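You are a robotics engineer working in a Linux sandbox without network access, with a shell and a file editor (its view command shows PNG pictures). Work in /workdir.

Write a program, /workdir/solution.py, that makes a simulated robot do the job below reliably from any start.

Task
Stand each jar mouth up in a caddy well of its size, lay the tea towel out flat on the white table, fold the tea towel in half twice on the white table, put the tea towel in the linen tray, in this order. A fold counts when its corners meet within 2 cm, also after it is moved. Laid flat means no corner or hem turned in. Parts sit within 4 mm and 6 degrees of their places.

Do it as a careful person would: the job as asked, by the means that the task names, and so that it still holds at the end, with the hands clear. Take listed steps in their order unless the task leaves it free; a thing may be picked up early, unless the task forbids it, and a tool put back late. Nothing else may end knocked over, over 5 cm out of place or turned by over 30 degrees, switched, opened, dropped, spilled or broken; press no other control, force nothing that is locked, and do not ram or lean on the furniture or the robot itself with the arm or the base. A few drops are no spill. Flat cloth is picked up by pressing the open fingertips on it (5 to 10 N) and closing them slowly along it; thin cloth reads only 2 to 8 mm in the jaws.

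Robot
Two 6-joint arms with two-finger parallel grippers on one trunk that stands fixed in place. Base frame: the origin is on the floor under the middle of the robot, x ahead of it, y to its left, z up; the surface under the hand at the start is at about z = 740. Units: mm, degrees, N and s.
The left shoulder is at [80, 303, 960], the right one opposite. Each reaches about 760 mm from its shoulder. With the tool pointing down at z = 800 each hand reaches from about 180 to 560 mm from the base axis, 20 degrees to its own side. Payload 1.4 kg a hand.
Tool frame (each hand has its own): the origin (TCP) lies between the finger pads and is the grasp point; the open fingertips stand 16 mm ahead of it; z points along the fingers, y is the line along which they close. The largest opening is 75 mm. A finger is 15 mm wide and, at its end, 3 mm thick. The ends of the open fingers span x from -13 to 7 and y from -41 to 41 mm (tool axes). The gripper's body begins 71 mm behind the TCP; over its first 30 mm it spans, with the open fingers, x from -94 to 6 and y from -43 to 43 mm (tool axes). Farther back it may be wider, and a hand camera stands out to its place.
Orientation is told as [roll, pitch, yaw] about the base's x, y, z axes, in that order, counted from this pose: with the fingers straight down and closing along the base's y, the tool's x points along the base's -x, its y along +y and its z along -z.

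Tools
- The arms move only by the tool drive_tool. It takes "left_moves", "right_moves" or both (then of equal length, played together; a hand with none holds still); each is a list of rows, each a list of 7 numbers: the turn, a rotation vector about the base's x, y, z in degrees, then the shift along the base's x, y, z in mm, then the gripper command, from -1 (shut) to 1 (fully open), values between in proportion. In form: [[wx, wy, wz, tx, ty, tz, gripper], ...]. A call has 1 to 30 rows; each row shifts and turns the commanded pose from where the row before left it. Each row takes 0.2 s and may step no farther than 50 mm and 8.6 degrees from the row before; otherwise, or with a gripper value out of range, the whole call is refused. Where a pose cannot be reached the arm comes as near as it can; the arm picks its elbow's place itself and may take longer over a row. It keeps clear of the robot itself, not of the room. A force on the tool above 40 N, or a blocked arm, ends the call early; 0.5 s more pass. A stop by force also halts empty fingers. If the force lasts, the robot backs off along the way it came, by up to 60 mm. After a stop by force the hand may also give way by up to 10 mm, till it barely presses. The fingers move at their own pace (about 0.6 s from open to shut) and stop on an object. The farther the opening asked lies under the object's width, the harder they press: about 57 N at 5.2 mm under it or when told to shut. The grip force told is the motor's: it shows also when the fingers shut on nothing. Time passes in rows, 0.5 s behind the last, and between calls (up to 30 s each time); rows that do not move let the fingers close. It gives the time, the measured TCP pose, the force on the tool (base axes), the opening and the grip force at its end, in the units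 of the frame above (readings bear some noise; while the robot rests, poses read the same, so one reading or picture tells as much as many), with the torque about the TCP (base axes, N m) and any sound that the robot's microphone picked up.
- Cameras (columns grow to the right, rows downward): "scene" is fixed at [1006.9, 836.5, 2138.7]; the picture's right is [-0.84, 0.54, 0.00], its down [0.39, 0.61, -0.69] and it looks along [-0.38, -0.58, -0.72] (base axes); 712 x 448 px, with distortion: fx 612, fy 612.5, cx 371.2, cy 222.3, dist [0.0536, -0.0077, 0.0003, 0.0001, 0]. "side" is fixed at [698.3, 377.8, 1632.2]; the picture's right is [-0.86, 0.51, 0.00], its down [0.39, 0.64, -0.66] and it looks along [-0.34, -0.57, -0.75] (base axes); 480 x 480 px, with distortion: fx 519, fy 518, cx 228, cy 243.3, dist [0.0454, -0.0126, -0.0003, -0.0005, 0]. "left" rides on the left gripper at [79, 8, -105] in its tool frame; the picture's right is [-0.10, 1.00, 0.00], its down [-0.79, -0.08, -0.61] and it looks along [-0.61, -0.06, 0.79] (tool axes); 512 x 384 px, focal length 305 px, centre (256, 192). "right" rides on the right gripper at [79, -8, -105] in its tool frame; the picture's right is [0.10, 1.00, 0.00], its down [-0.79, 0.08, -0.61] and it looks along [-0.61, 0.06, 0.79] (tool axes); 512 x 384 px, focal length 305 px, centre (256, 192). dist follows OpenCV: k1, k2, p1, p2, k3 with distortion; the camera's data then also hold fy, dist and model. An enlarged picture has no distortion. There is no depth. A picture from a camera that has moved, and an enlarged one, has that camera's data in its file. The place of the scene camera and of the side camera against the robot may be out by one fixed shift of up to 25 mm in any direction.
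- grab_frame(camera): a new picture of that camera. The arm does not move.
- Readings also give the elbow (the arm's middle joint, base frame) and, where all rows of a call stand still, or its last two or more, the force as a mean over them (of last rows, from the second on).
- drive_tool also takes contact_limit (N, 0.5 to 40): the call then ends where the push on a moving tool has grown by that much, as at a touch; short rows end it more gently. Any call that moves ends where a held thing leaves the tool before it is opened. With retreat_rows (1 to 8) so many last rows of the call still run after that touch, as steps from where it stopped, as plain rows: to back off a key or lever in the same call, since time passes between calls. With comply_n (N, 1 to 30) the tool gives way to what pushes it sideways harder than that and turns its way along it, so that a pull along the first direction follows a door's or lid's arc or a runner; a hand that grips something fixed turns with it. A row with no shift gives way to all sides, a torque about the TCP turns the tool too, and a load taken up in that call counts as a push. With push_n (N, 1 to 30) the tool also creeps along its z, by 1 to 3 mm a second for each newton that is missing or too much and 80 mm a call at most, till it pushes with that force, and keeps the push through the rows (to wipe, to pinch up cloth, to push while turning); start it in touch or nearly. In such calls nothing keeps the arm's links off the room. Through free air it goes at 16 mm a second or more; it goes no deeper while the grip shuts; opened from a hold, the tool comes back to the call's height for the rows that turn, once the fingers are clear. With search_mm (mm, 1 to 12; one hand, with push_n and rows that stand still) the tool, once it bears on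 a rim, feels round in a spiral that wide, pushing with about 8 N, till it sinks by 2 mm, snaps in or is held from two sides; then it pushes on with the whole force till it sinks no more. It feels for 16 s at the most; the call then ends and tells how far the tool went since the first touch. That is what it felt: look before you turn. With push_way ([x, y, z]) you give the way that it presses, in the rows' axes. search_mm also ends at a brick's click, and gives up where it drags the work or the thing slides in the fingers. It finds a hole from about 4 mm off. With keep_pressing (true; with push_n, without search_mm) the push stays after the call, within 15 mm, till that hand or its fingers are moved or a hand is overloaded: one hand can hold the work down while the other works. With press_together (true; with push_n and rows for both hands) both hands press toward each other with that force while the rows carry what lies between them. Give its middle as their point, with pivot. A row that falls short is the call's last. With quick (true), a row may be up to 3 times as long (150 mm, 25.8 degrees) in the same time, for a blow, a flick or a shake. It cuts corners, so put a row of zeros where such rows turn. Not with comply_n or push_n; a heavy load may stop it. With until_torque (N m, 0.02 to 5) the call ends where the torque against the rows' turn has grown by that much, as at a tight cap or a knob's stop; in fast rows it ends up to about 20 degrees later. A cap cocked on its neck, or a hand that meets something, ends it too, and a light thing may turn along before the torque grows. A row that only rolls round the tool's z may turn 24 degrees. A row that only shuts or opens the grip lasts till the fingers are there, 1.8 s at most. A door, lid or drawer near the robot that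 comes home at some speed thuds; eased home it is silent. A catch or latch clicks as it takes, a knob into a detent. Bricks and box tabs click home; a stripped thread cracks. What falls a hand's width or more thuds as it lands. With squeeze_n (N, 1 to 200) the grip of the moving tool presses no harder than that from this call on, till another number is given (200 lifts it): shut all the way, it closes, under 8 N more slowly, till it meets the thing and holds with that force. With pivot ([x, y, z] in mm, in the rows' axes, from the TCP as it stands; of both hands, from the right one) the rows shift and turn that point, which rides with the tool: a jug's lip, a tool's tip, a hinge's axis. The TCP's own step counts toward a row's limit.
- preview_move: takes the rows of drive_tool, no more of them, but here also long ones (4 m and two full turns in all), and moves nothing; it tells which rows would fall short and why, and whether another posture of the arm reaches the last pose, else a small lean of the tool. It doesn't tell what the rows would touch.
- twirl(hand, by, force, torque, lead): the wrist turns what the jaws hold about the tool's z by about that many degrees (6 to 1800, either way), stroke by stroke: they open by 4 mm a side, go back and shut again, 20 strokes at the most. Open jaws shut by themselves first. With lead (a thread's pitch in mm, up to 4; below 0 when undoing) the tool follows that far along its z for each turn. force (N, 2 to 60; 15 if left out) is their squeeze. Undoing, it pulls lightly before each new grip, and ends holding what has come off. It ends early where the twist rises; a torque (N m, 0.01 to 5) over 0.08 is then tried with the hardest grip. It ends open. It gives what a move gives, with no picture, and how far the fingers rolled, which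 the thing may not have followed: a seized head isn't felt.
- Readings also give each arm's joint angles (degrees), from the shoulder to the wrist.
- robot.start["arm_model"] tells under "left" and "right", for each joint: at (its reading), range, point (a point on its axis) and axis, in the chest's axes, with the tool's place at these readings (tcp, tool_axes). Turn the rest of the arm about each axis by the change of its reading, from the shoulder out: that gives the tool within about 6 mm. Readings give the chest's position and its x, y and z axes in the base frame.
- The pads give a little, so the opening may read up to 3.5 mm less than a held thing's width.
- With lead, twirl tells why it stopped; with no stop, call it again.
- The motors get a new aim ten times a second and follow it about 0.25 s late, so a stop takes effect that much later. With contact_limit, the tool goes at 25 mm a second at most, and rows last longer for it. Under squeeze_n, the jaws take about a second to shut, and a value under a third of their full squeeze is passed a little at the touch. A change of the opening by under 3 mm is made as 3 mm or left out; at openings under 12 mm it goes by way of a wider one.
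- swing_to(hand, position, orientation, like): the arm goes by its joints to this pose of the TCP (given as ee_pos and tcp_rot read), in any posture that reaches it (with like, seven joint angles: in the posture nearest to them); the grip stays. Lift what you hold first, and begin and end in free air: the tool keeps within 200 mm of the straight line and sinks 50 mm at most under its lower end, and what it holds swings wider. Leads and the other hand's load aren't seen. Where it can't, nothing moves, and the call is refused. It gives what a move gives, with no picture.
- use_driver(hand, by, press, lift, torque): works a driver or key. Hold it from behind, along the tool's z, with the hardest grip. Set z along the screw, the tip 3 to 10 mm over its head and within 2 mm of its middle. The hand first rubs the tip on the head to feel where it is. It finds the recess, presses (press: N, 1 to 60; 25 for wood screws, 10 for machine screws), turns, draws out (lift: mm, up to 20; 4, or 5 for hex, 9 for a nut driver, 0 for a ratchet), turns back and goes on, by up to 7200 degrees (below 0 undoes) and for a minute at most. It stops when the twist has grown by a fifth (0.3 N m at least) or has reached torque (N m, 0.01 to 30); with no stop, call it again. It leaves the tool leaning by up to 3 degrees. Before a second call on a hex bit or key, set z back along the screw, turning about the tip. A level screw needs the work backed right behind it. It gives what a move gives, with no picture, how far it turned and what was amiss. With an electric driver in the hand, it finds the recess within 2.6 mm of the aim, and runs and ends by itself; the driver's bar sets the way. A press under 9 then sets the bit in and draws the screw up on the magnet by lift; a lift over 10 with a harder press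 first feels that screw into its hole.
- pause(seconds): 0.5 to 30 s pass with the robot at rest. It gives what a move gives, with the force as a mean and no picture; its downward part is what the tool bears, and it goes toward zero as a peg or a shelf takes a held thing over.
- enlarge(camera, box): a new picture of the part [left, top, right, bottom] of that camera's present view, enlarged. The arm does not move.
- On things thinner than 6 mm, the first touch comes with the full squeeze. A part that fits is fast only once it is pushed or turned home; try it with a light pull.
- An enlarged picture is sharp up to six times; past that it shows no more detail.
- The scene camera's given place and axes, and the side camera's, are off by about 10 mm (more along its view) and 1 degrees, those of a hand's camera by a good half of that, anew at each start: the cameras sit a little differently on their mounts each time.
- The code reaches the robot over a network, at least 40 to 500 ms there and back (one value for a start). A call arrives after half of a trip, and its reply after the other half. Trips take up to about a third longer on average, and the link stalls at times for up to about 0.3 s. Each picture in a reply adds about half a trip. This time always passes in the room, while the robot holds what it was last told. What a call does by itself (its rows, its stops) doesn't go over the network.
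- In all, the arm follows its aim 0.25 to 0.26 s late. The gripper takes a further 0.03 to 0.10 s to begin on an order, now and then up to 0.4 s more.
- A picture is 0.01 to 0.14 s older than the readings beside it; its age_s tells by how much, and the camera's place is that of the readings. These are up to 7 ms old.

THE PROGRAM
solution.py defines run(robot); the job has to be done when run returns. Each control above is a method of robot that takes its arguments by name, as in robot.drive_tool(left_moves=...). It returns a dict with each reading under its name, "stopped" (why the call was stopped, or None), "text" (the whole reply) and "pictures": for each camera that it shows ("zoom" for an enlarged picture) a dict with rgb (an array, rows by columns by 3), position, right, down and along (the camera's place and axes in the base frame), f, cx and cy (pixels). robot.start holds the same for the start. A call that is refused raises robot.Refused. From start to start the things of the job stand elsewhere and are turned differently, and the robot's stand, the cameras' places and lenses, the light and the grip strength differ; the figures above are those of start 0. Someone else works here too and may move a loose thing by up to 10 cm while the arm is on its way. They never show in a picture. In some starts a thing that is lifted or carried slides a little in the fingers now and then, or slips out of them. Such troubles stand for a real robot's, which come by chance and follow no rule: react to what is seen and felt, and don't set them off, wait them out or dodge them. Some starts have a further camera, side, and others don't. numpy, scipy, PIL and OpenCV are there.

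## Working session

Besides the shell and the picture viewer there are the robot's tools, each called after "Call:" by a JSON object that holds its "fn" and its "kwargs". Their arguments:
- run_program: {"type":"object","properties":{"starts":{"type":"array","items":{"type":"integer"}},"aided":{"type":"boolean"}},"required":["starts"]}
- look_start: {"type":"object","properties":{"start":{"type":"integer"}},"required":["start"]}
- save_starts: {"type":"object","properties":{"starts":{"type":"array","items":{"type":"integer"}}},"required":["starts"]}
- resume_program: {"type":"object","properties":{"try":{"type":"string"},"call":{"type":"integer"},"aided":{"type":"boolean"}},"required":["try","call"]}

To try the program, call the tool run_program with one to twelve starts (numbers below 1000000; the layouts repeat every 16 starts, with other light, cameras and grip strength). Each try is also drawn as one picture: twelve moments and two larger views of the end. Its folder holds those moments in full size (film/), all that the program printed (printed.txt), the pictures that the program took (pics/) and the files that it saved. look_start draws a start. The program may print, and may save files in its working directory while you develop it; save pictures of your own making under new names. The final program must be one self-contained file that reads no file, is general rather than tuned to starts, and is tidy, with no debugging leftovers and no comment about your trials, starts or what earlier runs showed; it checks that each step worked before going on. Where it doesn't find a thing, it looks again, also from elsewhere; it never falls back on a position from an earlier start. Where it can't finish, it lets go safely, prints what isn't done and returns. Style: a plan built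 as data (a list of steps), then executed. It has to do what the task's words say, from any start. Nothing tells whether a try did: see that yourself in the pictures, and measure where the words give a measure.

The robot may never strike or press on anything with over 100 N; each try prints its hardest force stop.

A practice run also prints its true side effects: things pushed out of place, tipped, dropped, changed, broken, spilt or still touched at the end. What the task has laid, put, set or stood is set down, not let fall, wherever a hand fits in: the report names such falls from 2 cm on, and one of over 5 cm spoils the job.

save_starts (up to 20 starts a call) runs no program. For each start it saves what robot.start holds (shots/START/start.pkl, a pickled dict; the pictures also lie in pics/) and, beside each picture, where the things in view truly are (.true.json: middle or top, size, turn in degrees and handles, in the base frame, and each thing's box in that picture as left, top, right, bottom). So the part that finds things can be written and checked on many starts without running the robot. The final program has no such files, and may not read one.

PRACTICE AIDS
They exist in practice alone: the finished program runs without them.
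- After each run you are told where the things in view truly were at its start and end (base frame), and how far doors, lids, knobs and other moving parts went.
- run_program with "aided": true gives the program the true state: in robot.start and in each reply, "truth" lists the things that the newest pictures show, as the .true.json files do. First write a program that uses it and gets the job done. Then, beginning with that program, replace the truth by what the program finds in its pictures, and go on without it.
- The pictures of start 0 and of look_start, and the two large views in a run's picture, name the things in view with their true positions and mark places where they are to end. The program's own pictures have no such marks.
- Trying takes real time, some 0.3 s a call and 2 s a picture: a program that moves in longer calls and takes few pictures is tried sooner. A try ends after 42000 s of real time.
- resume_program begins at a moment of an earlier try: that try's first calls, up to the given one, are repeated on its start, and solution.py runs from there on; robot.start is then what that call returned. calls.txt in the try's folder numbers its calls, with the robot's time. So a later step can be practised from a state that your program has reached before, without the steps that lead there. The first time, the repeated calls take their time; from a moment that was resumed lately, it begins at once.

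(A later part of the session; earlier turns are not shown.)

```bash
cd /workdir; cat dev/stack.py; echo ------; cat dev/kit3.py; echo ------; cat dev/x_full.py; echo -----; cat dev/kit6.py; echo ----; cat build.py
```

```text
def square(steps):
    return np.stack(np.meshgrid(steps, steps), axis=-1)


def locate(self, view, reach=15, half=48):
    own, inner = square(np.arange(-half - reach, half + reach + 1.0)) + self.spot, np.s_[reach:-reach, reach:-reach]
    check, (tint, shown) = self.check(own), self.tint(view, own[inner])
    if (shown * check[inner]).sum() < 500:
        return 0.0, np.zeros(3)
    match = np.nan_to_num(cv2.matchTemplate(check, tint, cv2.TM_CCOEFF_NORMED, mask=np.float32(shown)), posinf=0)
    return match.max(), (reach - np.array(np.unravel_index(match.argmax(), match.shape))[::-1]) @ self.hems
Patch.locate = locate


def along_threads(self, view):
    """The patch turned and sheared about its spot, so that its hems run as the stripes do there."""
    tint, shown = self.tint(view, square(np.arange(-26.0, 27)) + self.spot)
    down, right = np.gradient(blur(tint, 1.2))
    slopes = ((right + 1j * down) ** 2)[cv2.erode(np.uint8(shown), disc(4)) > 0]
    first, second = (np.angle(family[abs(np.angle(family)) < 55 * DEG].sum()) / 2 for family in (-slopes, slopes))
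    hems = heading(np.array([first, second + np.pi / 2]))[:, :2] @ self.hems
    return replace(self, corner=self.corner + self.spot @ (self.hems - hems), hems=hems)
Patch.along_threads = along_threads


def cloth_points(room, view, middle):
    """Where a close view shows cloth round a point: what is blue, and what lies within the sharp edges near that."""
    grid, z = Grid(middle, 65, 0.5), middle[2]
    shown, colours = grid.shown(view, z), grid.map(view, np.float32(view.rgb), z)
    blue, shade = blue_cells(grid, view, shown), np.log(colours + 12)
    plain = (cv2.erode(np.uint8(shown), disc(8)) > 0) & (room.table.outside(grid.points) < -6) & (abs(room.tray.outside(grid.points)) > 9)
    sharpness = np.hypot(*np.gradient(blur(shade, 1) - blur(shade, 3), axis=(0, 1))).max(axis=-1)
    edges = plain & (sharpness > max(5 * np.percentile(sharpness[plain], 25), 0.004))
    edged = cv2.morphologyEx(edges & cv2.dilate(blue, disc(30)) | blue, cv2.MORPH_CLOSE, disc(10))
    lit = colours[..., 2] > 0.75 * np.median(colours[blue > 0, 2])
    cloth = cv2.morphologyEx(cv2.erode(edged, disc(3)) & lit | blue, cv2.MORPH_OPEN, disc(3))
    return at_height(grid.points[cloth > 0], z)


class Corner:
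    def __init__(self, room, view, patch):
        self.view, self.patch = view, patch
        self.own = (cloth_points(room, view, patch.corner + 15 * patch.hems.sum(axis=0)) - patch.corner) @ patch.hems.T
        depths = self.own @ heading(np.arange(25, 66, 10) * DEG)[:, :2].T
        self.tips = self.own[depths.argmin(axis=0)]
        self.bluntness = (depths < depths.min(axis=0) + 8).sum(axis=0).max() / 64 - 4
        self.edge = self.tips.min(axis=0)

    def top(self, lag):
        top = replace(self.patch, corner=self.patch.corner + (self.edge + lag) @ self.patch.hems)
        for spot, reach in ((30 + lag, 6 + lag), (28, 6)):
            top = replace(top, spot=(spot, spot)).along_threads(self.view)
            match, shift = top.locate(self.view, reach, 26)
            top = replace(top, corner=top.corner + shift)
        return match, top
------
def towel_truth(st,robot):
    t=robot.known['tea towel']; f=truth_map(st,robot)
    return np.array([f(c) for c in t['own_corners']])
def draw_towel(st,tw,name,true=None,haul=None):
    g=Grid(tw.middle,280,1.25); im=np.dstack([g.merge(tw.views,CLOTH_Z,lambda c:c[...,k]) for k in (2,1,0)])
    im=np.ascontiguousarray(np.clip(im*1.1,0,255).astype(np.uint8)); P=lambda p:tuple(g.to_cells(p).round().astype(int).tolist())
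    for p in tw.outline: cv2.circle(im,P(p),0,(0,255,255),1)
    for a,b,al in [(h.start,h.end,h.alignment) for h in tw.hems()]:
        cv2.line(im,P(a),P(b),(0,200,0) if al>.4 else (0,0,255),1); cv2.putText(im,'%.0f %.2f'%(norm(b-a),al),P((a+b)/2-left_of(unit(b-a))*25-[40,0,0]),0,.45,(0,0,0),1)
    if true is not None:
        for k,c in enumerate(true): cv2.circle(im,P(c),3,(255,0,255),-1); cv2.putText(im,'%d:%.0f'%(k,c[2]-740),P(c),0,.45,(255,0,255),1)
    if haul:
        for p in haul.pulls.values(): u=heading(p.outward[0])*p.kind.opening/2; s=p.track[0]+p.kind.lead*heading(p.outward[0]); cv2.line(im,P(s-u),P(s+u),(0,100,255),3); cv2.line(im,P(p.track[0]),P(p.track[-1]),(0,100,255),1)
    cv2.putText(im,name[:-4],(3,14),0,.5,(0,0,220),1); cv2.imwrite(name,im)
def kind_name(k): return next((n for n,v in globals().items() if isinstance(v,Pinch) and (v.opening,v.lead,v.drop)==(k.opening,k.lead,k.drop)),'?').replace('_PINCH','')
def show_haul(h):
    return '%s %s c%.1f gap%.0f turn%.0f '%(type(h).__name__,kind_name(h.pulls[h.arms[0]].kind),h.cost,min(h.mutual_gap,999),h.turn/DEG)+' '.join('%s %s>%s'%(p.arm.name[0],p.track[0,:2].astype(int),p.track[-1,:2].astype(int)) for p in h.pulls.values())
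def restore(robot,path):
    import types
    m=types.ModuleType('sol'); sys.modules['sol']=m; m.__dict__.update({k:v for k,v in globals().items() if isinstance(v,type)})
    st,known=pickle.load(open(path,'rb')); st.rig.robot=robot; robot.known={**known,**robot.known}; return st
def take_over(robot,path):
    st=restore(robot,path)
    for a in st.arms: a.take(robot.start); a.opening=a.width; st.rig.resync(a)
    return st
FILM=[]; CLOSE_UPS=True
def film(st,around,cams,label='',name='film1.png',cols=5):
    for c in cams:
        v=st.look(st.cameras[c.strip('!')]) if c.endswith('!') else st.look(st.cameras[c],around) if c in st.cameras else None
        im=np.zeros((234,312,3),np.uint8)
        if v:
            x=v.rgb[0:255,86:426] if c.endswith('!') else v.rgb; k=min(312/x.shape[1],234/x.shape[0]); x=cv2.resize(x,None,fx=k,fy=k,interpolation=cv2.INTER_AREA)[:234,:312]; im[:x.shape[0],:x.shape[1]]=x[...,::-1]
        cv2.putText(im,f'{label} {c}',(3,14),0,.5,(0,0,220),1); FILM.append(im)
    r=FILM+[0*FILM[0]]*(-len(FILM)%cols); cv2.imwrite(name,np.vstack([np.hstack(r[i:i+cols]) for i in range(0,len(r),cols)]))
def local(c,way): return ((c-c.mean(0))@np.array([way,left_of(way),UP]).T).round().astype(int).tolist()
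def gaps(c):
    d=norm(c[:,None]-c); return [int(round(d[i,j])) for i,j in ((0,1),(3,2),(0,3),(1,2),(0,2),(1,3))]
def state(st):
    if not SPY.truth: return ()
    c=towel_truth(st,SPY); return (c-[0,0,740]).round().astype(int).tolist(),gaps(c)
def grips(h): return [(a.name[0],a.width,round(a.grip_force)) for a in h.arms]
def variant():
    n=int(open('/tmp/variant').read()); open('/tmp/variant','w').write(str(n+1)); say('VARIANT',n); return n
def watch_work(st,filming=True):
    """logging around the real code"""
    def seen(tw,*a,**k):
        tw.tag='t%03d'%SPY.n; c=towel_truth(st,SPY) if SPY.truth else None; draw_towel(st,tw,tw.tag+'.png',c); st.last_towel=tw
        r=tw.tag,'area %.2f seen %.2f rag %.0f'%(tw.area/TOWEL_AREA,tw.share_seen,tw.raggedness),'sides',side_lengths(tw.corners).round()
        if SPY.truth: r+=('true',gaps(c),(c[:,2]-740).round(),'err',norm(tw.corners[:,None,:2]-c[:,:2]).min(0).round(),SPY.known['tea towel'].get('lies_open'))
        save(st,tw.tag)
        if tw.raggedness<25 and CLOSE_UPS:
            for q in tw.corners:
                for a in st.arms:
                    cam=st.cameras[a.name]
                    if cam.clear_of_fingers(q[None],a.camera(a.joints[None]),10).all(): st.look(cam,surroundings(q,55))
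        return r
    trace('see_towel',seen)
    def sighted(s,h,arm):
        mark=h.pulls[arm].mark; t=''
        if not mark: return ...
        if SPY.truth: c=towel_truth(st,SPY); t=((c[np.argsort(norm(c-mark.corner))[:2]]-mark.corner)@mark.hems.T).round().tolist()
        return arm.name,(mark.hems@s).round(1),'true corners',t
    trace('sight',sighted,Haul)
    def shot(h,label,cams):
        if filming and not isinstance(h,Slide) and (filming!='folds' or h.pulls[h.arms[0]].kind.strictness>3): film(st,surroundings(at_height(np.mean([p.track[-1] for p in h.pulls.values()],0),TABLE_Z),190),cams,label)
    miss=lambda h,arms,k:[(a.tip-a.tip_at(h.posture(a,k))).round().astype(int).tolist() for a in arms]
    trace('pinch',lambda r,h,arms:(shot(h,'shut',[arms[0].name+'!']),miss(h,arms,1),grips(h),*state(st))[1:],Haul)
    trace('gather',lambda r,h,arms,k:...,Haul)
    trace('carry',lambda r,h:(miss(h,h.arms,-2),grips(h),*state(st)),Haul)
    def wrap_run(C):
        old=C.run
        def run(h,towel):
            say('HAUL',show_haul(h))
            if getattr(towel,'tag',0) and C is not Hooking: draw_towel(st,towel,towel.tag+'.png',towel_truth(st,SPY) if SPY.truth else None,h)
            try: old(h,towel)
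            except Trouble as e: say('haul TROUBLE',e); raise
            shot(h,'free',[h.arms[0].name+'!'] if C is Hooking else ['scene'])
            if SPY.truth:
                way=unit(at_height(h.pulls[h.arms[-1]].sweep,0.)+1e-6); c=towel_truth(st,SPY); say('done',*state(st),grips(h) if C is Hooking else '',('local',local(c,way)) if np.ptp(c,axis=0).max()<80 else '')
        C.run=run
    for C in (Haul,Slide,Hooking,Doubling): wrap_run(C)
    trace('send',lambda r,*a,**k:r and r[:150] or ...,Rig)
def lenient():
    FLAT.least=(285,365); FLAT.raggedness=20; HALVED.least,HALVED.most,HALVED.raggedness=(170,285),(215,335),25
    QUARTERED.least,QUARTERED.most,QUARTERED.raggedness=(110,140),(200,240),40
------
TIME_CAP=6600
class Enough(Exception): pass
def instrument(robot,st):
    if robot.truth: trace_jars(robot,st)
    watch_work(st,'folds')
    old=TowelWork.haul
    def haul(self,choices):
        if time.time()-SPY.t0>TIME_CAP: raise Enough()
        return old(self,choices)
    TowelWork.haul=haul
    trace('better_places',lambda r,*a:[(round(c),m[:2].round(),round(bearing(ax[:,0])/DEG)) for c,m,ax in r] or ...)
    trace('has_moved',lambda r,*a:r or ...,Towel)
    if robot.truth:
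        plain,vetoed=FLAT.fits,[]
        def fits(tw):
            if not plain(tw): return False
            if tw.tag in vetoed: return False
            c=towel_truth(st,SPY)
            if len(vetoed)<2 and (norm(tw.corners[:,None,:2]-c[:,:2]).min(0).max()>16 or c[:,2].max()>754) and not hasattr(st,'flat_done'):
                vetoed.append(tw.tag); say('VETO flat'); return False
            st.flat_done=True; return True
        FLAT.fits=fits
def experiment(robot):
    plain=make_plan
    def traced_plan(st):
        instrument(robot,st); plan=plain(st)
        for k,step in enumerate(plan):
            def action(f=step.action,step=step,k=k):
                say('STEP',step.aim)
                try: f()
                except Trouble as e: say('STEP FAILED',e); raise
                except Enough: raise
                except Exception: print(traceback.format_exc()); raise
                save(st,'step%d'%k)
            step.action=action
        return plan
    globals()['make_plan']=traced_plan
    lenient()
    try: real_run(robot)
    except Enough: say('ENOUGH')
-----
NUDGE=Pinch(opening=40,lead=0,strictness=40,within=2.5,drop=1,force=6,firmness=30)
class Nudge(Haul):
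    def run(self,towel):
        (arm,)=self.arms; pull=self.pulls[arm]; kind=pull.kind
        self.station.park(self.rig.other(arm)); self.hover([arm]); self.press([arm],kind.force)
        film(self.station,None,[arm.name+'!'],'down'); say(' down',(arm.tip-pull.track[0]).round(1),'cant %.1f'%(-np.arcsin(arm.pose[1][2,1]*np.sign(arm.pose[1][:,1]@heading(pull.outward[0])))/DEG),state(self.station)[0])
        with suppress(Slip): self.rig.send({arm:[arm.aim]*3},np.linspace(kind.opening,kind.opening-pull.by,4)[1:])
        film(self.station,None,[arm.name+'!'],'shut'); say(' shut',(arm.tip-pull.track[0]).round(1),grips(self),state(self.station)[0])
        with suppress(Slip): self.rig.follow({arm:arm.shift_tip(np.tile(arm.joints,(3,1)),np.outer([15,40,HOVER],UP))},speed=.4,rest=2)
        film(self.station,None,[arm.name+'!'],'up'); say(' up',*state(self.station))
def plan_nudge(corners,hems,k,shift,thick=2.,gmax=60):
    """corners bottom to top; hems = two inward unit vectors"""
    own=(corners-corners[0])@hems.T; g=np.stack(np.meshgrid(*[np.arange(-50.,110,2)]*2),-1).reshape(-1,2)
    def top(p):
        ins=(p[:,None]>own).all(-1); return np.where(ins,np.arange(len(own)),-1).max(1),ins.sum(1)
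    best=None
    for turn in (0,-10,10,-20,20):
        d=unit(hems@(turn_about(2,turn*DEG)@shift)); n=np.array([-d[1],d[0]]); foot=[a*d+b*n for a in(-4,4) for b in(-7,7)]
        okp=np.all([top(g+f)[0]==k for f in foot],0)
        for gap in np.arange(20,gmax,2.):
            q=g+gap*d; tq=np.array([top(q+f)[0] for f in foot]); ok=okp&(tq<k).all(0)&(tq>=0).all(0)
            if not ok.any(): continue
            room=np.zeros(len(g))
            for s in np.arange(2,40,2.): room+=2*(top(q-s*d)[0]<k)*(room>=s-2)
            by=np.minimum(np.minimum(room-2,norm(shift)),gap-16)
            cost=np.where(ok,gap*.3+.15*norm(g-own[k]-18)+2*(norm(shift)-by)+.3*abs(turn),1e9); i=cost.argmin()
            if not best or cost[i]<best[0]: best=cost[i],corners[0]+(g[i]+gap*d/2)@hems,d@hems,gap,by[i],(top(g[i:i+1])[1]-top(q[i:i+1])[1])[0]*thick
    return best
def nudge(st,corners,hems,k,shift,force=6,thick=2.,arms=None):
    b=plan_nudge(corners,hems,k,shift,thick)
    if not b: say('no nudge'); return
    _,spot,d,gap,by,step=b; kind=replace(NUDGE,opening=gap-3,force=force,cant=np.arctan(step/(gap-by/2))); spot=at_height(spot,TABLE_Z+2.)
    opts=[Option(reach_cost(st.room,a,spot),[Pull(a,kind,np.array([spot,spot]),np.full(2,bearing(d)),10*UP)],Nudge) for a in arms or st.arms]
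    h=best_haul(st,opts); say('NUDGE layer',k,'shift',shift[:2].round(),'spot',spot[:2].round(),'d',d[:2].round(2),'gap',gap,'by',by,'step',step,h and round(h.cost,1))
    if h: h.pulls[h.arms[0]].by=by; h.run(None)
def stack_hems(tw,c):
    i=norm(tw.corners-c).argmin(); p=tw.corner_patches(UP)[i]; a=unit(p.hems[0]-left_of(p.hems[1])); return np.array([a,left_of(a)])
def nudge_at(st,spot,d,gap,by,cant,force):
    kind=replace(NUDGE,opening=gap-3,force=force,cant=cant*DEG); spot=at_height(spot,TABLE_Z+2.)
    h=best_haul(st,[Option(reach_cost(st.room,a,spot),[Pull(a,kind,np.array([spot,spot]),np.full(2,bearing(d)),10*UP)],Nudge) for a in st.arms[:1]])
    say('NUDGE',spot[:2].round(),'gap',gap,'by',by,'cant',cant,'force',force); h.pulls[h.arms[0]].by=by; h.run(None)
----
import glob,sys
s=''.join(open(f).read() for f in sorted(glob.glob('/workdir/src/*.py'))).rstrip()+'\n'
open('/workdir/dev/sol.py','w').write(s)
if len(sys.argv)>1:
    s+='\n\n'+''.join(open('/workdir/dev/'+f+'.py').read() for f in ('harness','jr','kit3','kit6'))+open('/workdir/dev/'+sys.argv[1]).read()
open('/workdir/solution.py','w').write(s)
compile(s,'solution.py','exec'); print(len(s.split('\n')),'lines')
```

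```bash
cd /workdir; cat src/50_station.py; cat src/45_room.py; sed -n 1,75p src/40_find.py
```

```text
# -------------------------------------------------------------------------- getting about, looking

FOLDED = np.array([0, -35, 115, 75, 0, 0]) * DEG


class Station:
    """The robot at its table: safe travel, pictures and the calibration."""

    def __init__(self, robot):
        self.rig, self.random = Rig(robot), np.random.default_rng(0)
        self.arms = self.rig.arms
        hands = {arm.name: arm for arm in self.arms}
        self.cameras = {name: Camera(name, picture, hands.get(name))
                        for name, picture in robot.start["pictures"].items()}
        self.forget()

    def forget(self):
        """Drops all that has been learnt of the room and the cameras."""
        self.room = Room()
        self.fixed = [camera for camera in self.cameras.values() if not camera.arm]
        self.calibration = Calibration(self.arms, self.cameras.values())

    def clearance(self, arm, joints, opening=FULL_OPENING, ignore=()):
        """Distance from an arm to the room and to the other arm as it stands."""
        other = self.rig.other(arm)
        return np.minimum(self.room.clearance(arm, joints, opening, ignore),
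                          gap_between(arm, joints, other, other.joints, (opening, other.width)) - 5)

    def route(self, arm, goal, ignore=()):
        """A joint path to the goal that keeps clear, by way of raised postures if need be."""
        start, opening = arm.joints, max(arm.opening, arm.width)
        ends = self.clearance(arm, np.array([start, goal]), opening, ignore)

        def detours(q):
            position, tool = arm.forward(q)
            poses = [position + 50 * UP, position + 110 * UP, position - 70 * tool[:, 2] + 40 * UP]
            postures = [q] + [arm.inverse(p, tool) for p in poses]
            postures += [q + np.array([swivel * arm.side, -lift, 0, 0, 0, 0]) * DEG
                         for swivel, lift in ((0, 15), (0, 30), (10, 3), (25, 0), (25, 20), (-25, 10))]
            postures += [np.append(q[0] + swivel * arm.side * DEG, FOLDED[1:]) for swivel in (0, 35)]
            return [p for p in postures if p is q or arm.slack(p) > 0]

        def length(vias):
            return abs(np.diff([start, *vias, goal], axis=0)).max(axis=1).sum()

        narrow = None
        for vias in sorted(itertools.product(detours(start), detours(goal)), key=length):
            legs = zip((start, *vias), (*vias, goal))
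            path = np.vstack([np.linspace(a, b, int(abs(b - a).max() / (2.5 * DEG)) + 2) for a, b in legs])
            way = np.concatenate([[0], np.cumsum(norm(np.diff(arm.forward(path)[0], axis=0)))])
            needed = np.minimum(22, np.minimum(ends[0] + 0.1 * way, ends[1] + 0.1 * (way[-1] - way)) - 3)
            gaps = self.clearance(arm, path, opening, ignore)
            if (gaps > needed).all():
                return path
            if narrow is None and (gaps > np.minimum(needed - 3, 10)).all():
                narrow = path
        if narrow is None:
            raise Trouble(f"the {arm.name} arm has no clear way")
        return narrow

    def travel(self, arm, goal, ignore=(), speed=1.0, rest=1):
        if abs(goal - arm.joints).max() > 1.5 * DEG:
            self.rig.follow({arm: self.route(arm, goal, ignore)}, speed, rest=rest)

    def visit(self, arm, postures):
        """Travels to the first of some postures to which there is a clear way; returns its number."""
        for number, posture in enumerate(postures[:6]):
            try:
                path = self.route(arm, posture)
            except Trouble:
                continue
            if abs(posture - arm.joints).max() > 1.5 * DEG:
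                self.rig.follow({arm: path}, rest=2)
            return number
        raise Trouble(f"the {arm.name} arm has no clear way")

    def park(self, *arms, showing=np.zeros((0, 3))):
        """Folds arms away, each where it hides least of some points from the fixed cameras."""
        waiting = list(arms or self.arms)
        for number, arm in enumerate(waiting):
            postures = FOLDED + np.outer([55, 90, 125, 20], [arm.side * DEG, 0, 0, 0, 0, 0])
            centres, radii = arm.balls(postures, arm.width)
            cost = 0.03 * abs(postures - arm.joints).max(axis=1) + [0, 0.03, 0.06, 0.06]
            for camera in self.fixed if len(showing) else ():
                eye = camera.pose()[0]
                beside = norm(np.cross(centres[:, :, None] - eye, unit(showing - eye)))
                cost += (beside < radii[:, None] + 15).any(axis=1).mean(axis=1)
            try:
                self.visit(arm, postures[np.argsort(cost + 9 * (self.clearance(arm, postures) < 25))])
            except Trouble:
                if number:
                    raise
                waiting += [self.rig.other(arm), arm]

    def let_go(self, *arms):
        """Opens hands and lifts those that are low off whatever is under them."""
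        for arm in arms or self.arms:
            if arm.opening < FULL_OPENING:
                self.rig.set_jaws({arm: min(max(arm.width + 18, 45), FULL_OPENING)})
            position, tool = arm.pose
            path = arm.inverse(np.linspace(position, at_height(position, SAFE_HEIGHT + 45), 12), tool)
            path = path[np.minimum.accumulate(arm.slack(path)) > min(arm.slack(arm.joints), 0) - 2 * DEG]
            if position[2] < SAFE_HEIGHT + 35:
                self.rig.follow({arm: path}, speed=0.4)
            arm.opening = FULL_OPENING

    def look(self, camera, around=None):
        """A new view; with points `around`, enlarged to what holds them, or None if they are out of sight."""
        if around is not None:
            pixels = camera.pixels(around, camera.pose())
            low, high = (np.clip(edge, 0, camera.size).astype(int) for edge in (pixels.min(0), pixels.max(0)))
            if (high - low).min() < 12:
                return None
            if (camera.size / (high - low)).min() > 1.3:
                reply = self.rig.call("enlarge", camera=camera.name, box=[*low.tolist(), *high.tolist()])
                return View(camera, reply["pictures"]["zoom"], self.arms)
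        return View(camera, self.rig.call("grab_frame", camera=camera.name)["pictures"][camera.name], self.arms)

    def watch(self, around):
        """Views of some points from the fixed cameras."""
        return [view for view in (self.look(camera, around) for camera in self.fixed) if view]

    def viewpoints(self, arm, points, weights=1.0, margin=15):
        """Clear postures that show much of some points, and how steeply they show each (0: not at all)."""
        camera = self.cameras[arm.name]
        joints = self.random.uniform([-1.1, -0.9, 0.7, 0, -0.6, -1.75], [1.1, 1.2, 2.6, 1.45, 0.6, 1.75], (12000, 6))
        joints[:, 0] += bearing(points.mean(axis=0) - arm.base)
        joints = joints[arm.slack(joints) > 0]
        eyes, axes = arm.camera(joints)
        seen = camera.clear_of_fingers(points, (eyes, axes), margin)
        best = np.argsort(-(seen * weights).sum(axis=1), kind="stable")[:500]
        best = best[self.clearance(arm, joints[best]) > 28]
        sight = unit(eyes[best, None] - points)
        steepness = seen[best] * sight[..., 2]
        for z in (TRUNK_BOTTOM, TRUNK_TOP):
            crossing = points + sight * (z - points[:, 2:]) / np.maximum(sight[..., 2:], 1e-3)
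            steepness *= (abs(crossing[..., :2] - TRUNK_MIDDLE) > TRUNK_HALF).any(axis=-1) | (eyes[best, 2:] < z)
        return joints[best], steepness

    def overlook(self, arms, points, enlarged=False):
        """Views, one for each arm listed, that together show as much of some points as can be."""
        views, times_seen = [], np.zeros(len(points))
        for arm in arms:
            weights = 1 / (1 + 3 * times_seen) ** 2
            joints, steepness = self.viewpoints(arm, points, weights)
            if not steepness.any():
                continue
            gain = np.sqrt(steepness) @ weights * (1 - 0.03 * abs(joints - arm.joints).max(axis=1))
            order = np.argsort(-gain)
            times_seen += steepness[order[self.visit(arm, joints[order])]]
            views.append(self.look(self.cameras[arm.name], surroundings(points, 30) if enlarged else None))
        return [view for view in views if view]


def surroundings(points, margin, rise=0.0):
    """The corners of boxes around points, for choosing what to enlarge."""
    steps = np.array(list(itertools.product((-margin, margin), (-margin, margin), (0, rise))))
    return (np.reshape(points, (-1, 1, 3)) + steps).reshape(-1, 3)


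# ---------------------------------------------------------------------------------------- the room

SAFE_RADIUS, SAFE_HEIGHT = 490.0, TABLE_Z + 105


class Room:
    """What is known to stand around the robot."""

    def __init__(self):
        self.table = self.tray = self.caddy = self.jars = None
        self.towel = np.zeros((0, 2))

    @property
    def free_wells(self):
        return [well for well in range(len(WELL_PLACES)) if all(jar.well != well for jar in self.jars)]

    def move_caddy(self, place):
        self.caddy.place[:] = place
        for jar in self.jars:
            if jar.well is not None:
                jar.foot = well_foot(self.caddy, jar.well)

    def from_towel(self, points):
        """Level distance from points to the towel, as it was last seen."""
        return KDTree(self.towel).query(points[..., :2])[0]

    def open_table(self, points):
        """How far the bare table reaches round points on it."""
        return np.min([self.free_space(points), self.tray.outside(points), -self.table.outside(points)], axis=0)

    def before_wall(self, points):
        """How far points lie short of the wall, which runs along the table's far edge."""
        away = self.table.axes[:, 1] * np.sign(self.table.axes[:, 1] @ self.table.middle)
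        return TABLE_HALF[1] - (points - self.table.middle) @ away

    def free_space(self, points, ignore=()):
        """Distance from points to the nearest thing, the table's top aside."""
        height = points[..., 2]
        beside = abs(points[..., :2] - TRUNK_MIDDLE) - TRUNK_HALF
        gaps = [outside_prism(outside_prism(beside[..., 0], beside[..., 1]),
                              np.maximum(height - TRUNK_TOP, TRUNK_BOTTOM - height)),
                norm(points[..., :2] - MAST_PLACE) - MAST_RADIUS - 30]
        if self.table:
            gaps.append(self.before_wall(points))
        if self.caddy and self.caddy not in ignore:
            gaps.append(outside_prism(self.caddy.outside(points), height - CADDY_TOP))
        if self.tray:
            gaps.append(outside_prism(abs(self.tray.outside(points) + 2) - 2, height - TRAY_TOP))
        if self.jars is None:
            gaps.append(height - SAFE_HEIGHT)
        for jar in self.jars or ():
            if jar not in ignore:
                gaps.append(jar.distance(points))
        return np.min(gaps, axis=0)

    def clearance(self, arm, joints, opening=FULL_OPENING, ignore=(), lift=0.0):
        """Distance from an arm to the nearest thing.

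        The fingertips may touch the table, and count as higher by `lift` against all else.
        """
        centres, radii = arm.balls(joints, opening)
        over_table = centres[..., 2] - TABLE_Z + np.where(radii < 6, 25, 0)
        gaps = np.minimum(self.free_space(centres + np.outer(radii < 9, lift * UP), ignore), over_table)
        if not self.table:
            gaps = np.minimum(gaps, SAFE_RADIUS - norm((centres - arm.base)[..., :2]))
        return np.minimum((gaps - radii).min(axis=-1), arm.own_gap(centres, radii))


def gap_between(arm, joints, other, other_joints, openings=(FULL_OPENING, FULL_OPENING)):
    """Distance between the two arms, as they are or, if that is less, as the robot reads them."""
    return np.minimum(*(ball_gap(*arm.balls(joints - share * arm.offset, openings[0]),
                                 *other.balls(other_joints - share * other.offset, openings[1])) for share in (0, 1)))


def ball_gap(mine, my_radii, theirs, their_radii):
    squares = ((mine ** 2).sum(-1)[..., :, None] + (theirs ** 2).sum(-1)[..., None, :]
               - 2 * mine @ np.swapaxes(theirs, -1, -2))
    sway = LIMB_SWAY * (np.arange(len(my_radii)) >= HAND_COUNT)
    return (np.sqrt(np.maximum(squares, 0)) - (my_radii + sway)[:, None] - their_radii - sway).min(axis=(-1, -2))


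# ---------------------------------------------------------------------------- finding rigid things

def find_round_holes(view):
    """Middles and radii of dark, wooden, round spots at the height of the caddy's top."""
    picture = blur(view.rgb, 0.8)
    red, warmth = picture[..., 0].copy(), (picture[..., 0] - picture[..., 2]) / (picture[..., 0] + 10)
    ring, holes = heading(np.arange(0, 2 * np.pi, 0.4)), []
    for level in range(40, 235, 10):
        contours, _ = cv2.findContours((red < level).astype(np.uint8), cv2.RETR_LIST, cv2.CHAIN_APPROX_NONE)
        for contour in contours:
            if not 24 <= len(contour) <= 900:
                continue
            outline = view.on_plane(contour[:, 0], CADDY_TOP)[:, :2]
            if not 30 < np.ptp(outline, axis=0).max() < 100:
                continue
            middle, (short, long), angle = cv2.fitEllipse(outline.astype(np.float32))
            if not (30 < short < 85 and long < 1.4 * short):
                continue
            roughness = norm((outline - middle) @ turn_about(2, angle * DEG)[:2, :2] / [short, long]).std() * 2
            middle, radius = at_height(middle, CADDY_TOP), (short + long) / 4
            inner, outer = (view.project(middle + k * radius * ring) for k in (0.6, 1.22))
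            if (roughness < 0.06 and np.median(sample(red, inner, 255)) < level
                    and np.median(sample(warmth, outer, 0)) > 0.2):
                holes.append((roughness, middle, radius))
    kept = []
    for _, middle, radius in sorted(holes, key=lambda hole: hole[0]):
        if all(norm(middle - other) > 25 for other, _ in kept):
            kept.append((middle, radius))
    return kept[:8]


def find_caddy(view):
    """The caddy's place as the view shows it, with the wells it was told by; or None."""
    holes, best = find_round_holes(view), None
    for first, last in itertools.permutations(range(len(holes)), 2):
        for i, j in ((0, 3), (0, 2), (1, 3)):
            step = (holes[last][0] - holes[first][0]) / (WELL_PLACES[j] - WELL_PLACES[i])
            scale, origin = norm(step), holes[first][0] - WELL_PLACES[i] * step
            wells, score = {}, -abs(np.log(scale))
            for well, (x, size) in enumerate(zip(WELL_PLACES, WELL_RADII)):
                for middle, radius in holes:
                    misfit = norm(middle - origin - x * step) / 6 + abs(radius / scale - size) / 5
                    if misfit < 1.3:
                        wells[well], score = middle, score + 2 - misfit
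            if 0.75 < scale < 1.33 and len(wells) >= 3 and (best is None or score > best[0]):
                best = (score, [origin[0], origin[1], bearing(step)], wells)
    return best and best[1:]


def align_to_wells(view, caddy, wells):
    """Shifts a view's pose till the caddy's wells lie where they were seen."""
    pixels = view.project(np.array(list(wells.values())))
    points = caddy.to_room(np.array([[WELL_PLACES[well], 0, CADDY_TOP] for well in wells]))
    solve_pose(view, points.repeat(2, 0), pixels.repeat(2, 0), np.tile(np.eye(2), (len(wells), 1)), 100)


class Grid:
    """A level square of cells, onto which pictures are mapped as if seen from above."""

    def __init__(self, middle, half, cell):
        self.cell, self.origin = cell, np.asarray(middle, float)[:2] - half
        steps = np.arange(0, 2 * half + cell / 2, cell)
        self.points = self.origin + np.stack(np.meshgrid(steps, steps), axis=-1)

    def map(self, view, image, z, outside=0.0):
        return sample(image, view.project(at_height(self.points, z)), outside)

    def shown(self, view, z):
        """Which cells a view shows at height z."""
        return (self.map(view, view.unhidden(), z) > 0.9) & (view.depth(at_height(self.points, z)) > 50)

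    def merge(self, views, z, feature):
        """The mean of a feature of the mapped pictures; steep views count most."""
        total = weight = 0.0
        for view in views:
```

```bash
cd /workdir; sed -n 75,100p src/40_find.py; grep -n "def square_steps" -A6 src/*; grep -n "def rectangle_outline" -A14 src/*;  grep -n "def table_points" -A8 src/*; grep -n "def locate_tray" -A22 src/*; grep -n "meshgrid" src/*; cat src/20_rig.py | sed -n 1,144p
```

```text
        for view in views:
            scale = self.cell * view.focal / max(view.position[2] - z, 200)
            colours = self.map(view, blur(view.rgb, max(0.6, 0.25 * scale)), z)
            steepness = unit(view.position - at_height(self.points, z))[..., 2]
            share = np.float32(cv2.erode(np.uint8(self.shown(view, z)), disc(2)) * steepness)
            total, weight = total + share * feature(colours), weight + share
        return total / (weight + 0.2)

    def to_room(self, cells):
        return self.origin + self.cell * np.asarray(cells, float)

    def to_cells(self, points):
        return (np.asarray(points)[..., :2] - self.origin) / self.cell


def best_rectangle(grid, evidence, half, allowed):
    """The score and place of the oblong whose sides have most `evidence(outward normal)`."""
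    middle, size = (len(allowed) - 1) / 2, allowed.shape
    reach, best = np.round(half / grid.cell).astype(int), (-np.inf, None)
    for degrees in np.arange(0, 180, grid.cell / half[0] / DEG):
        warp = cv2.getRotationMatrix2D((middle, middle), degrees, 1)
        axes, score = turn_about(2, degrees * DEG)[:2, :2], 0
        for axis, way in itertools.product((0, 1), (1, -1)):
            side = cv2.blur(cv2.warpAffine(evidence(np.float32(way * axes[:, axis])), warp, size),
                            tuple(np.roll([1, 2 * reach[1 - axis] - 3], axis).tolist()))
            score = score + np.sqrt(np.maximum(np.roll(side, -way * reach[axis], 1 - axis), 0)) / 4
src/42_jars_see.py:88:def square_steps(reach, step):
src/42_jars_see.py-89-    steps = np.arange(-round(reach / step), round(reach / step) + 1) * step
src/42_jars_see.py-90-    return at_height(np.stack(np.meshgrid(steps, steps), axis=-1).reshape(-1, 2), 0.0)
src/42_jars_see.py-91-
src/42_jars_see.py-92-
src/42_jars_see.py-93-def fit_jar(views, kind, foot, known):
src/42_jars_see.py-94-    """The upright jar near `foot` that matches the views best, and how far it stands out."""
src/35_calib.py:23:def rectangle_outline(half, z, step, mix, inset=4.0, is_rim=False):
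src/35_calib.py-24-    points, normals = [], []
src/35_calib.py-25-    for axis, sign in itertools.product((0, 1), (-1, 1)):
src/35_calib.py-26-        for t in np.arange(inset - half[1 - axis], half[1 - axis] - inset, step):
src/35_calib.py-27-            points.append(np.roll([sign * half[axis], t], axis))
src/35_calib.py-28-            normals.append(np.roll([sign, 0], axis))
src/35_calib.py-29-    return Outline(at_height(points, z), at_height(normals, 0.0), mix, is_rim)
src/35_calib.py-30-
src/35_calib.py-31-
src/35_calib.py-32-def well_outline():
src/35_calib.py-33-    ring = heading(np.arange(0, 2 * np.pi, np.pi / 16))
src/35_calib.py-34-    points = [radius * ring + [x, 0, CADDY_TOP] for x, radius in zip(WELL_PLACES, WELL_RADII)]
src/35_calib.py-35-    return Outline(np.vstack(points), np.vstack([-ring] * 4), (1, 0, 0))
src/35_calib.py-36-
src/35_calib.py-37-
src/55_survey.py:73:def table_points(table, step=90):
src/55_survey.py-74-    points = table.to_room(at_height(square_steps(TABLE_HALF[0], step), TABLE_Z))
src/55_survey.py-75-    return points[table.outside(points) < 0]
src/55_survey.py-76-
src/55_survey.py-77-
src/55_survey.py-78-def calibrate_on_table(station, views):
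src/55_survey.py-79-    """Finds the table and refines the calibration on its edges and on the fingertips."""
src/55_survey.py-80-    room, calibration = station.room, station.calibration
src/55_survey.py-81-    clarity, place = find_table([view.refresh() for view in views], room.caddy)
src/55_survey.py:102:def locate_tray(station, views):
src/55_survey.py-103-    room = station.room
src/55_survey.py-104-    clarity, place = find_tray(views, room.table, room.caddy)
src/55_survey.py-105-    if clarity < 0.3:
src/55_survey.py-106-        raise Trouble("the linen tray is not in sight")
src/55_survey.py-107-    room.tray = Landmark.tray(place)
src/55_survey.py-108-
src/55_survey.py-109-
src/55_survey.py-110-def missing_kinds(room):
src/55_survey.py-111-    loose, wanted = [jar.kind for jar in room.jars if jar.well is None], list(map(kind_for, room.free_wells))
src/55_survey.py-112-    return [kind for kind in JAR_KINDS if loose.count(kind) < wanted.count(kind)]
src/55_survey.py-113-
src/55_survey.py-114-
src/55_survey.py-115-def locate_jars(station, views, least_score=0.24):
src/55_survey.py-116-    """Finds the jars that stand on the table; those in wells stay as they are known."""
src/55_survey.py-117-    room = station.room
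src/55_survey.py-118-    room.jars = [jar for jar in room.jars or () if jar.well is not None]
src/55_survey.py-119-    room.towel = Towel(room, views).footprint
src/55_survey.py-120-    found = [fit_jar(views, kind, foot, room.jars) for kind in JAR_KINDS for foot in jar_candidates(views, room, kind)]
src/55_survey.py-121-    for jar, score in sorted(found, key=lambda candidate: -candidate[1]):
src/55_survey.py-122-        if score > least_score and room.free_space(jar.foot) > jar.kind.radius - 5 and jar.kind in missing_kinds(room):
src/55_survey.py-123-            room.jars.append(jar)
src/55_survey.py-124-
src/30_view.py:107:        slab = np.stack(np.meshgrid(np.linspace(-1, 1, 5), np.linspace(-1, 1, 15)), -1) * TRUNK_HALF
src/35_calib.py:236:        grid = expected + np.stack(np.meshgrid(*[np.arange(-36, 36, 0.25)] * 2), axis=-1)
src/40_find.py:63:        self.points = self.origin + np.stack(np.meshgrid(steps, steps), axis=-1)
src/42_jars_see.py:90:    return at_height(np.stack(np.meshgrid(steps, steps), axis=-1).reshape(-1, 2), 0.0)
src/70_towel_see.py:103:        own = np.stack(np.meshgrid(steps, steps), axis=-1) + self.spot
src/70_towel_see.py:112:        own, evidence = np.stack(np.meshgrid(*[np.arange(-12, 48)] * 2), axis=-1), []
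src/72_towel_haul.py:78:    grid = np.stack(np.meshgrid(*axes, indexing="ij"), axis=-1).reshape(-1, len(axes))
src/72_towel_haul.py:119:        flip, twist, lean, cant = np.meshgrid(*axes, indexing="ij")
# ------------------------------------------------------------------------------------------ motion

ROW_SHIFT, ROW_TURN, ROWS_PER_CALL = 48.0, 8.3 * DEG, 30


def row_lengths(arm, joints):
    """The length of each step of a joint path, in rows at full speed."""
    position, tool = arm.forward(joints)
    turn = norm(to_rotvec(tool[1:] @ np.swapaxes(tool[:-1], 1, 2)))
    swing = abs(np.diff(joints, axis=0)).max(axis=1) / 1.3
    return np.maximum(norm(np.diff(position, axis=0)) / ROW_SHIFT, np.maximum(turn, swing) / ROW_TURN)


def resample(values, stations, wanted):
    return np.stack([np.interp(wanted, stations, column) for column in np.transpose(values)], axis=1)


class Rig:
    """Moves the two arms along joint paths, making up for the friction of their soft joints."""

    def __init__(self, robot):
        self.robot = robot
        self.arms = [Arm(name, robot.start) for name in ("left", "right")]

    def other(self, arm):
        return self.arms[arm is self.arms[0]]

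    def call(self, control, **arguments):
        try:
            reply = getattr(self.robot, control)(**arguments)
        except self.robot.Refused as refusal:
            raise Trouble(f"{control} was refused: {refusal}") from refusal
        if "left_ee_pos" in reply:
            for arm in self.arms:
                arm.take(reply)
        return reply

    def send(self, aims, openings=None, **options):
        """Commands, for each arm, a series of joint aims (as read), one row each, and perhaps of openings.

        Returns why the arms did not get through it, if they did not.
        """
        series = {}
        for arm, joints in aims.items():
            jaws = np.full(len(joints), arm.opening) if openings is None else openings
            series[arm] = np.column_stack([[arm.aim, *np.clip(joints, JOINT_LOW, JOINT_HIGH)], [jaws[0], *jaws]])
        while True:
            lengths = np.max([row_lengths(arm, s[:, :6]) for arm, s in series.items()], axis=0)
            if lengths.max() <= 1:
                break
            steps = np.hstack([0] + [i + np.arange(1, n + 1) / n for i, n in enumerate(lengths // 1 + 1)])
            series = {arm: resample(s, np.arange(len(s)), steps) for arm, s in series.items()}
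        for first in range(0, len(lengths), ROWS_PER_CALL):
            parts = {arm: s[first:first + ROWS_PER_CALL + 1] for arm, s in series.items()}
            reply = self.call("drive_tool", **options, **{arm.name + "_moves": self.rows(arm, part) for arm, part in parts.items()})
            for arm, part in parts.items():
                arm.aim, arm.opening = part[-1, :6], part[-1, 6]
            fault = reply["stopped"] or next((key for key in reply if "out of reach" in key), None)
            if fault:
                for arm in self.arms:
                    self.resync(arm)
                if "left the tool" in fault:
                    raise Slip("something slipped from the fingers")
                return fault
        return None

    @staticmethod
    def rows(arm, series):
        position, tool = arm.forward(series[:, :6])
        turns = to_rotvec(tool[1:] @ np.swapaxes(tool[:-1], 1, 2)) / DEG
        grips = np.clip(2 * series[1:, 6] / FULL_OPENING - 1, -1, 1)
        return np.column_stack([turns, np.diff(position, axis=0), grips]).tolist()

    def follow(self, paths, speed=1.0, press=0.0, rest=1, sliding=False, opening=None):
        """Runs equally long joint paths together; `press` is a downward force and `opening` that of the jaws at their end."""
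        paths = {arm: np.vstack([arm.joints, path]) for arm, path in paths.items()}
        lengths = np.max([row_lengths(arm, path) for arm, path in paths.items()], axis=0)
        stations = np.concatenate([[0], np.cumsum(lengths + 1e-6)])
        pace = np.concatenate([[0.6], np.ones(int(stations[-1] / (0.92 * speed))), [0.55, 0.2]])
        wanted = stations[-1] * np.cumsum(pace) / pace.sum()
        aims, steady = {}, {}
        for arm, path in paths.items():
            joints = resample(path, stations, wanted)
            senses = self.senses(path[0], joints, arm.sense)
            aim = arm.to_read(joints, senses) + senses * arm.dead_band(joints)
            torque = arm.jacobian(joints[-1], arm.forward(joints[-1])[0])[2] * -press / 1000
            aims[arm] = np.vstack([aim + sliding * torque / STIFFNESS] + [aim[-1] + torque / STIFFNESS] * rest)
            arm.sense = senses[-1]
            steady[arm] = (joints[-1] - joints[max(len(joints) - 6, 0)]) * arm.sense > 3 * DEG
        shares = np.pad(wanted / wanted[-1], (1, rest), constant_values=(0, 1))[:-1]
        fault = self.send(aims, opening and arm.opening + shares * (opening - arm.opening))
        if fault and any(norm(arm.tip - arm.tip_at(path[-1])) > 35 for arm, path in paths.items()):
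            raise Trouble(f"a move fell short: {fault}")
        if not (press or fault):
            for arm, moved in steady.items():
                ratio = (arm.aim - arm.read) * arm.sense / arm.dead_band(arm.read)
                arm.friction[moved] *= np.clip(ratio[moved], 0.6, 1.6) ** 0.2

    @staticmethod
    def senses(start, joints, sense):
        """The direction in which each joint is travelling at each point of a path."""
        farthest, senses = start, []
        for q in joints:
            sense = np.where(abs(q - farthest) > 0.08 * DEG, np.sign(q - farthest), sense)
            farthest = np.where((q - farthest) * sense > 0, q, farthest)
            senses.append(sense)
        return np.array(senses)

    def settle(self, goals, within=1.0, point=FINGERTIP, tries=4):
        """Nudges sticking joints till a point on each tool is that near to where it should be."""
        for _ in range(tries):
            aims = {}
            for arm, goal in goals.items():
                (position, tool), (wanted, axes) = arm.pose, arm.forward(goal)
                error = goal - arm.joints
                near = norm(position + tool @ point - wanted - axes @ point) < within
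                if near and abs(error).max() < within * 0.8 * DEG:
                    continue
                moving = abs(error) > 0.07 * DEG
                sense = np.where(moving, np.sign(error), arm.sense)
                reversal = (sense - arm.sense) * (0.85 * arm.dead_band(goal) + GEAR_PLAY)
                aims[arm] = [arm.aim + moving * error + reversal] * 2
                arm.sense = sense
            if not aims:
                return
            self.send(aims)

    def set_jaws(self, openings, **options):
        for arm, opening in openings.items():
            arm.opening = opening
        self.send({arm: [arm.aim] * 2 for arm in openings}, **options)

    def resync(self, arm):
        """Makes the command known again after a call that has shifted it by itself."""
        position, tool = arm.forward(arm.read)
        angles = Rotation.from_matrix(tool @ attitude(0, 0).T).as_euler("xyz", degrees=True)
        arm.aim, arm.sense = arm.read.copy(), np.zeros(6)
        self.call("swing_to", hand=arm.name, position=position.tolist(), orientation=angles.tolist(),
                  like=arm.angles)

    def wait(self, seconds):
        self.call("pause", seconds=seconds)
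```

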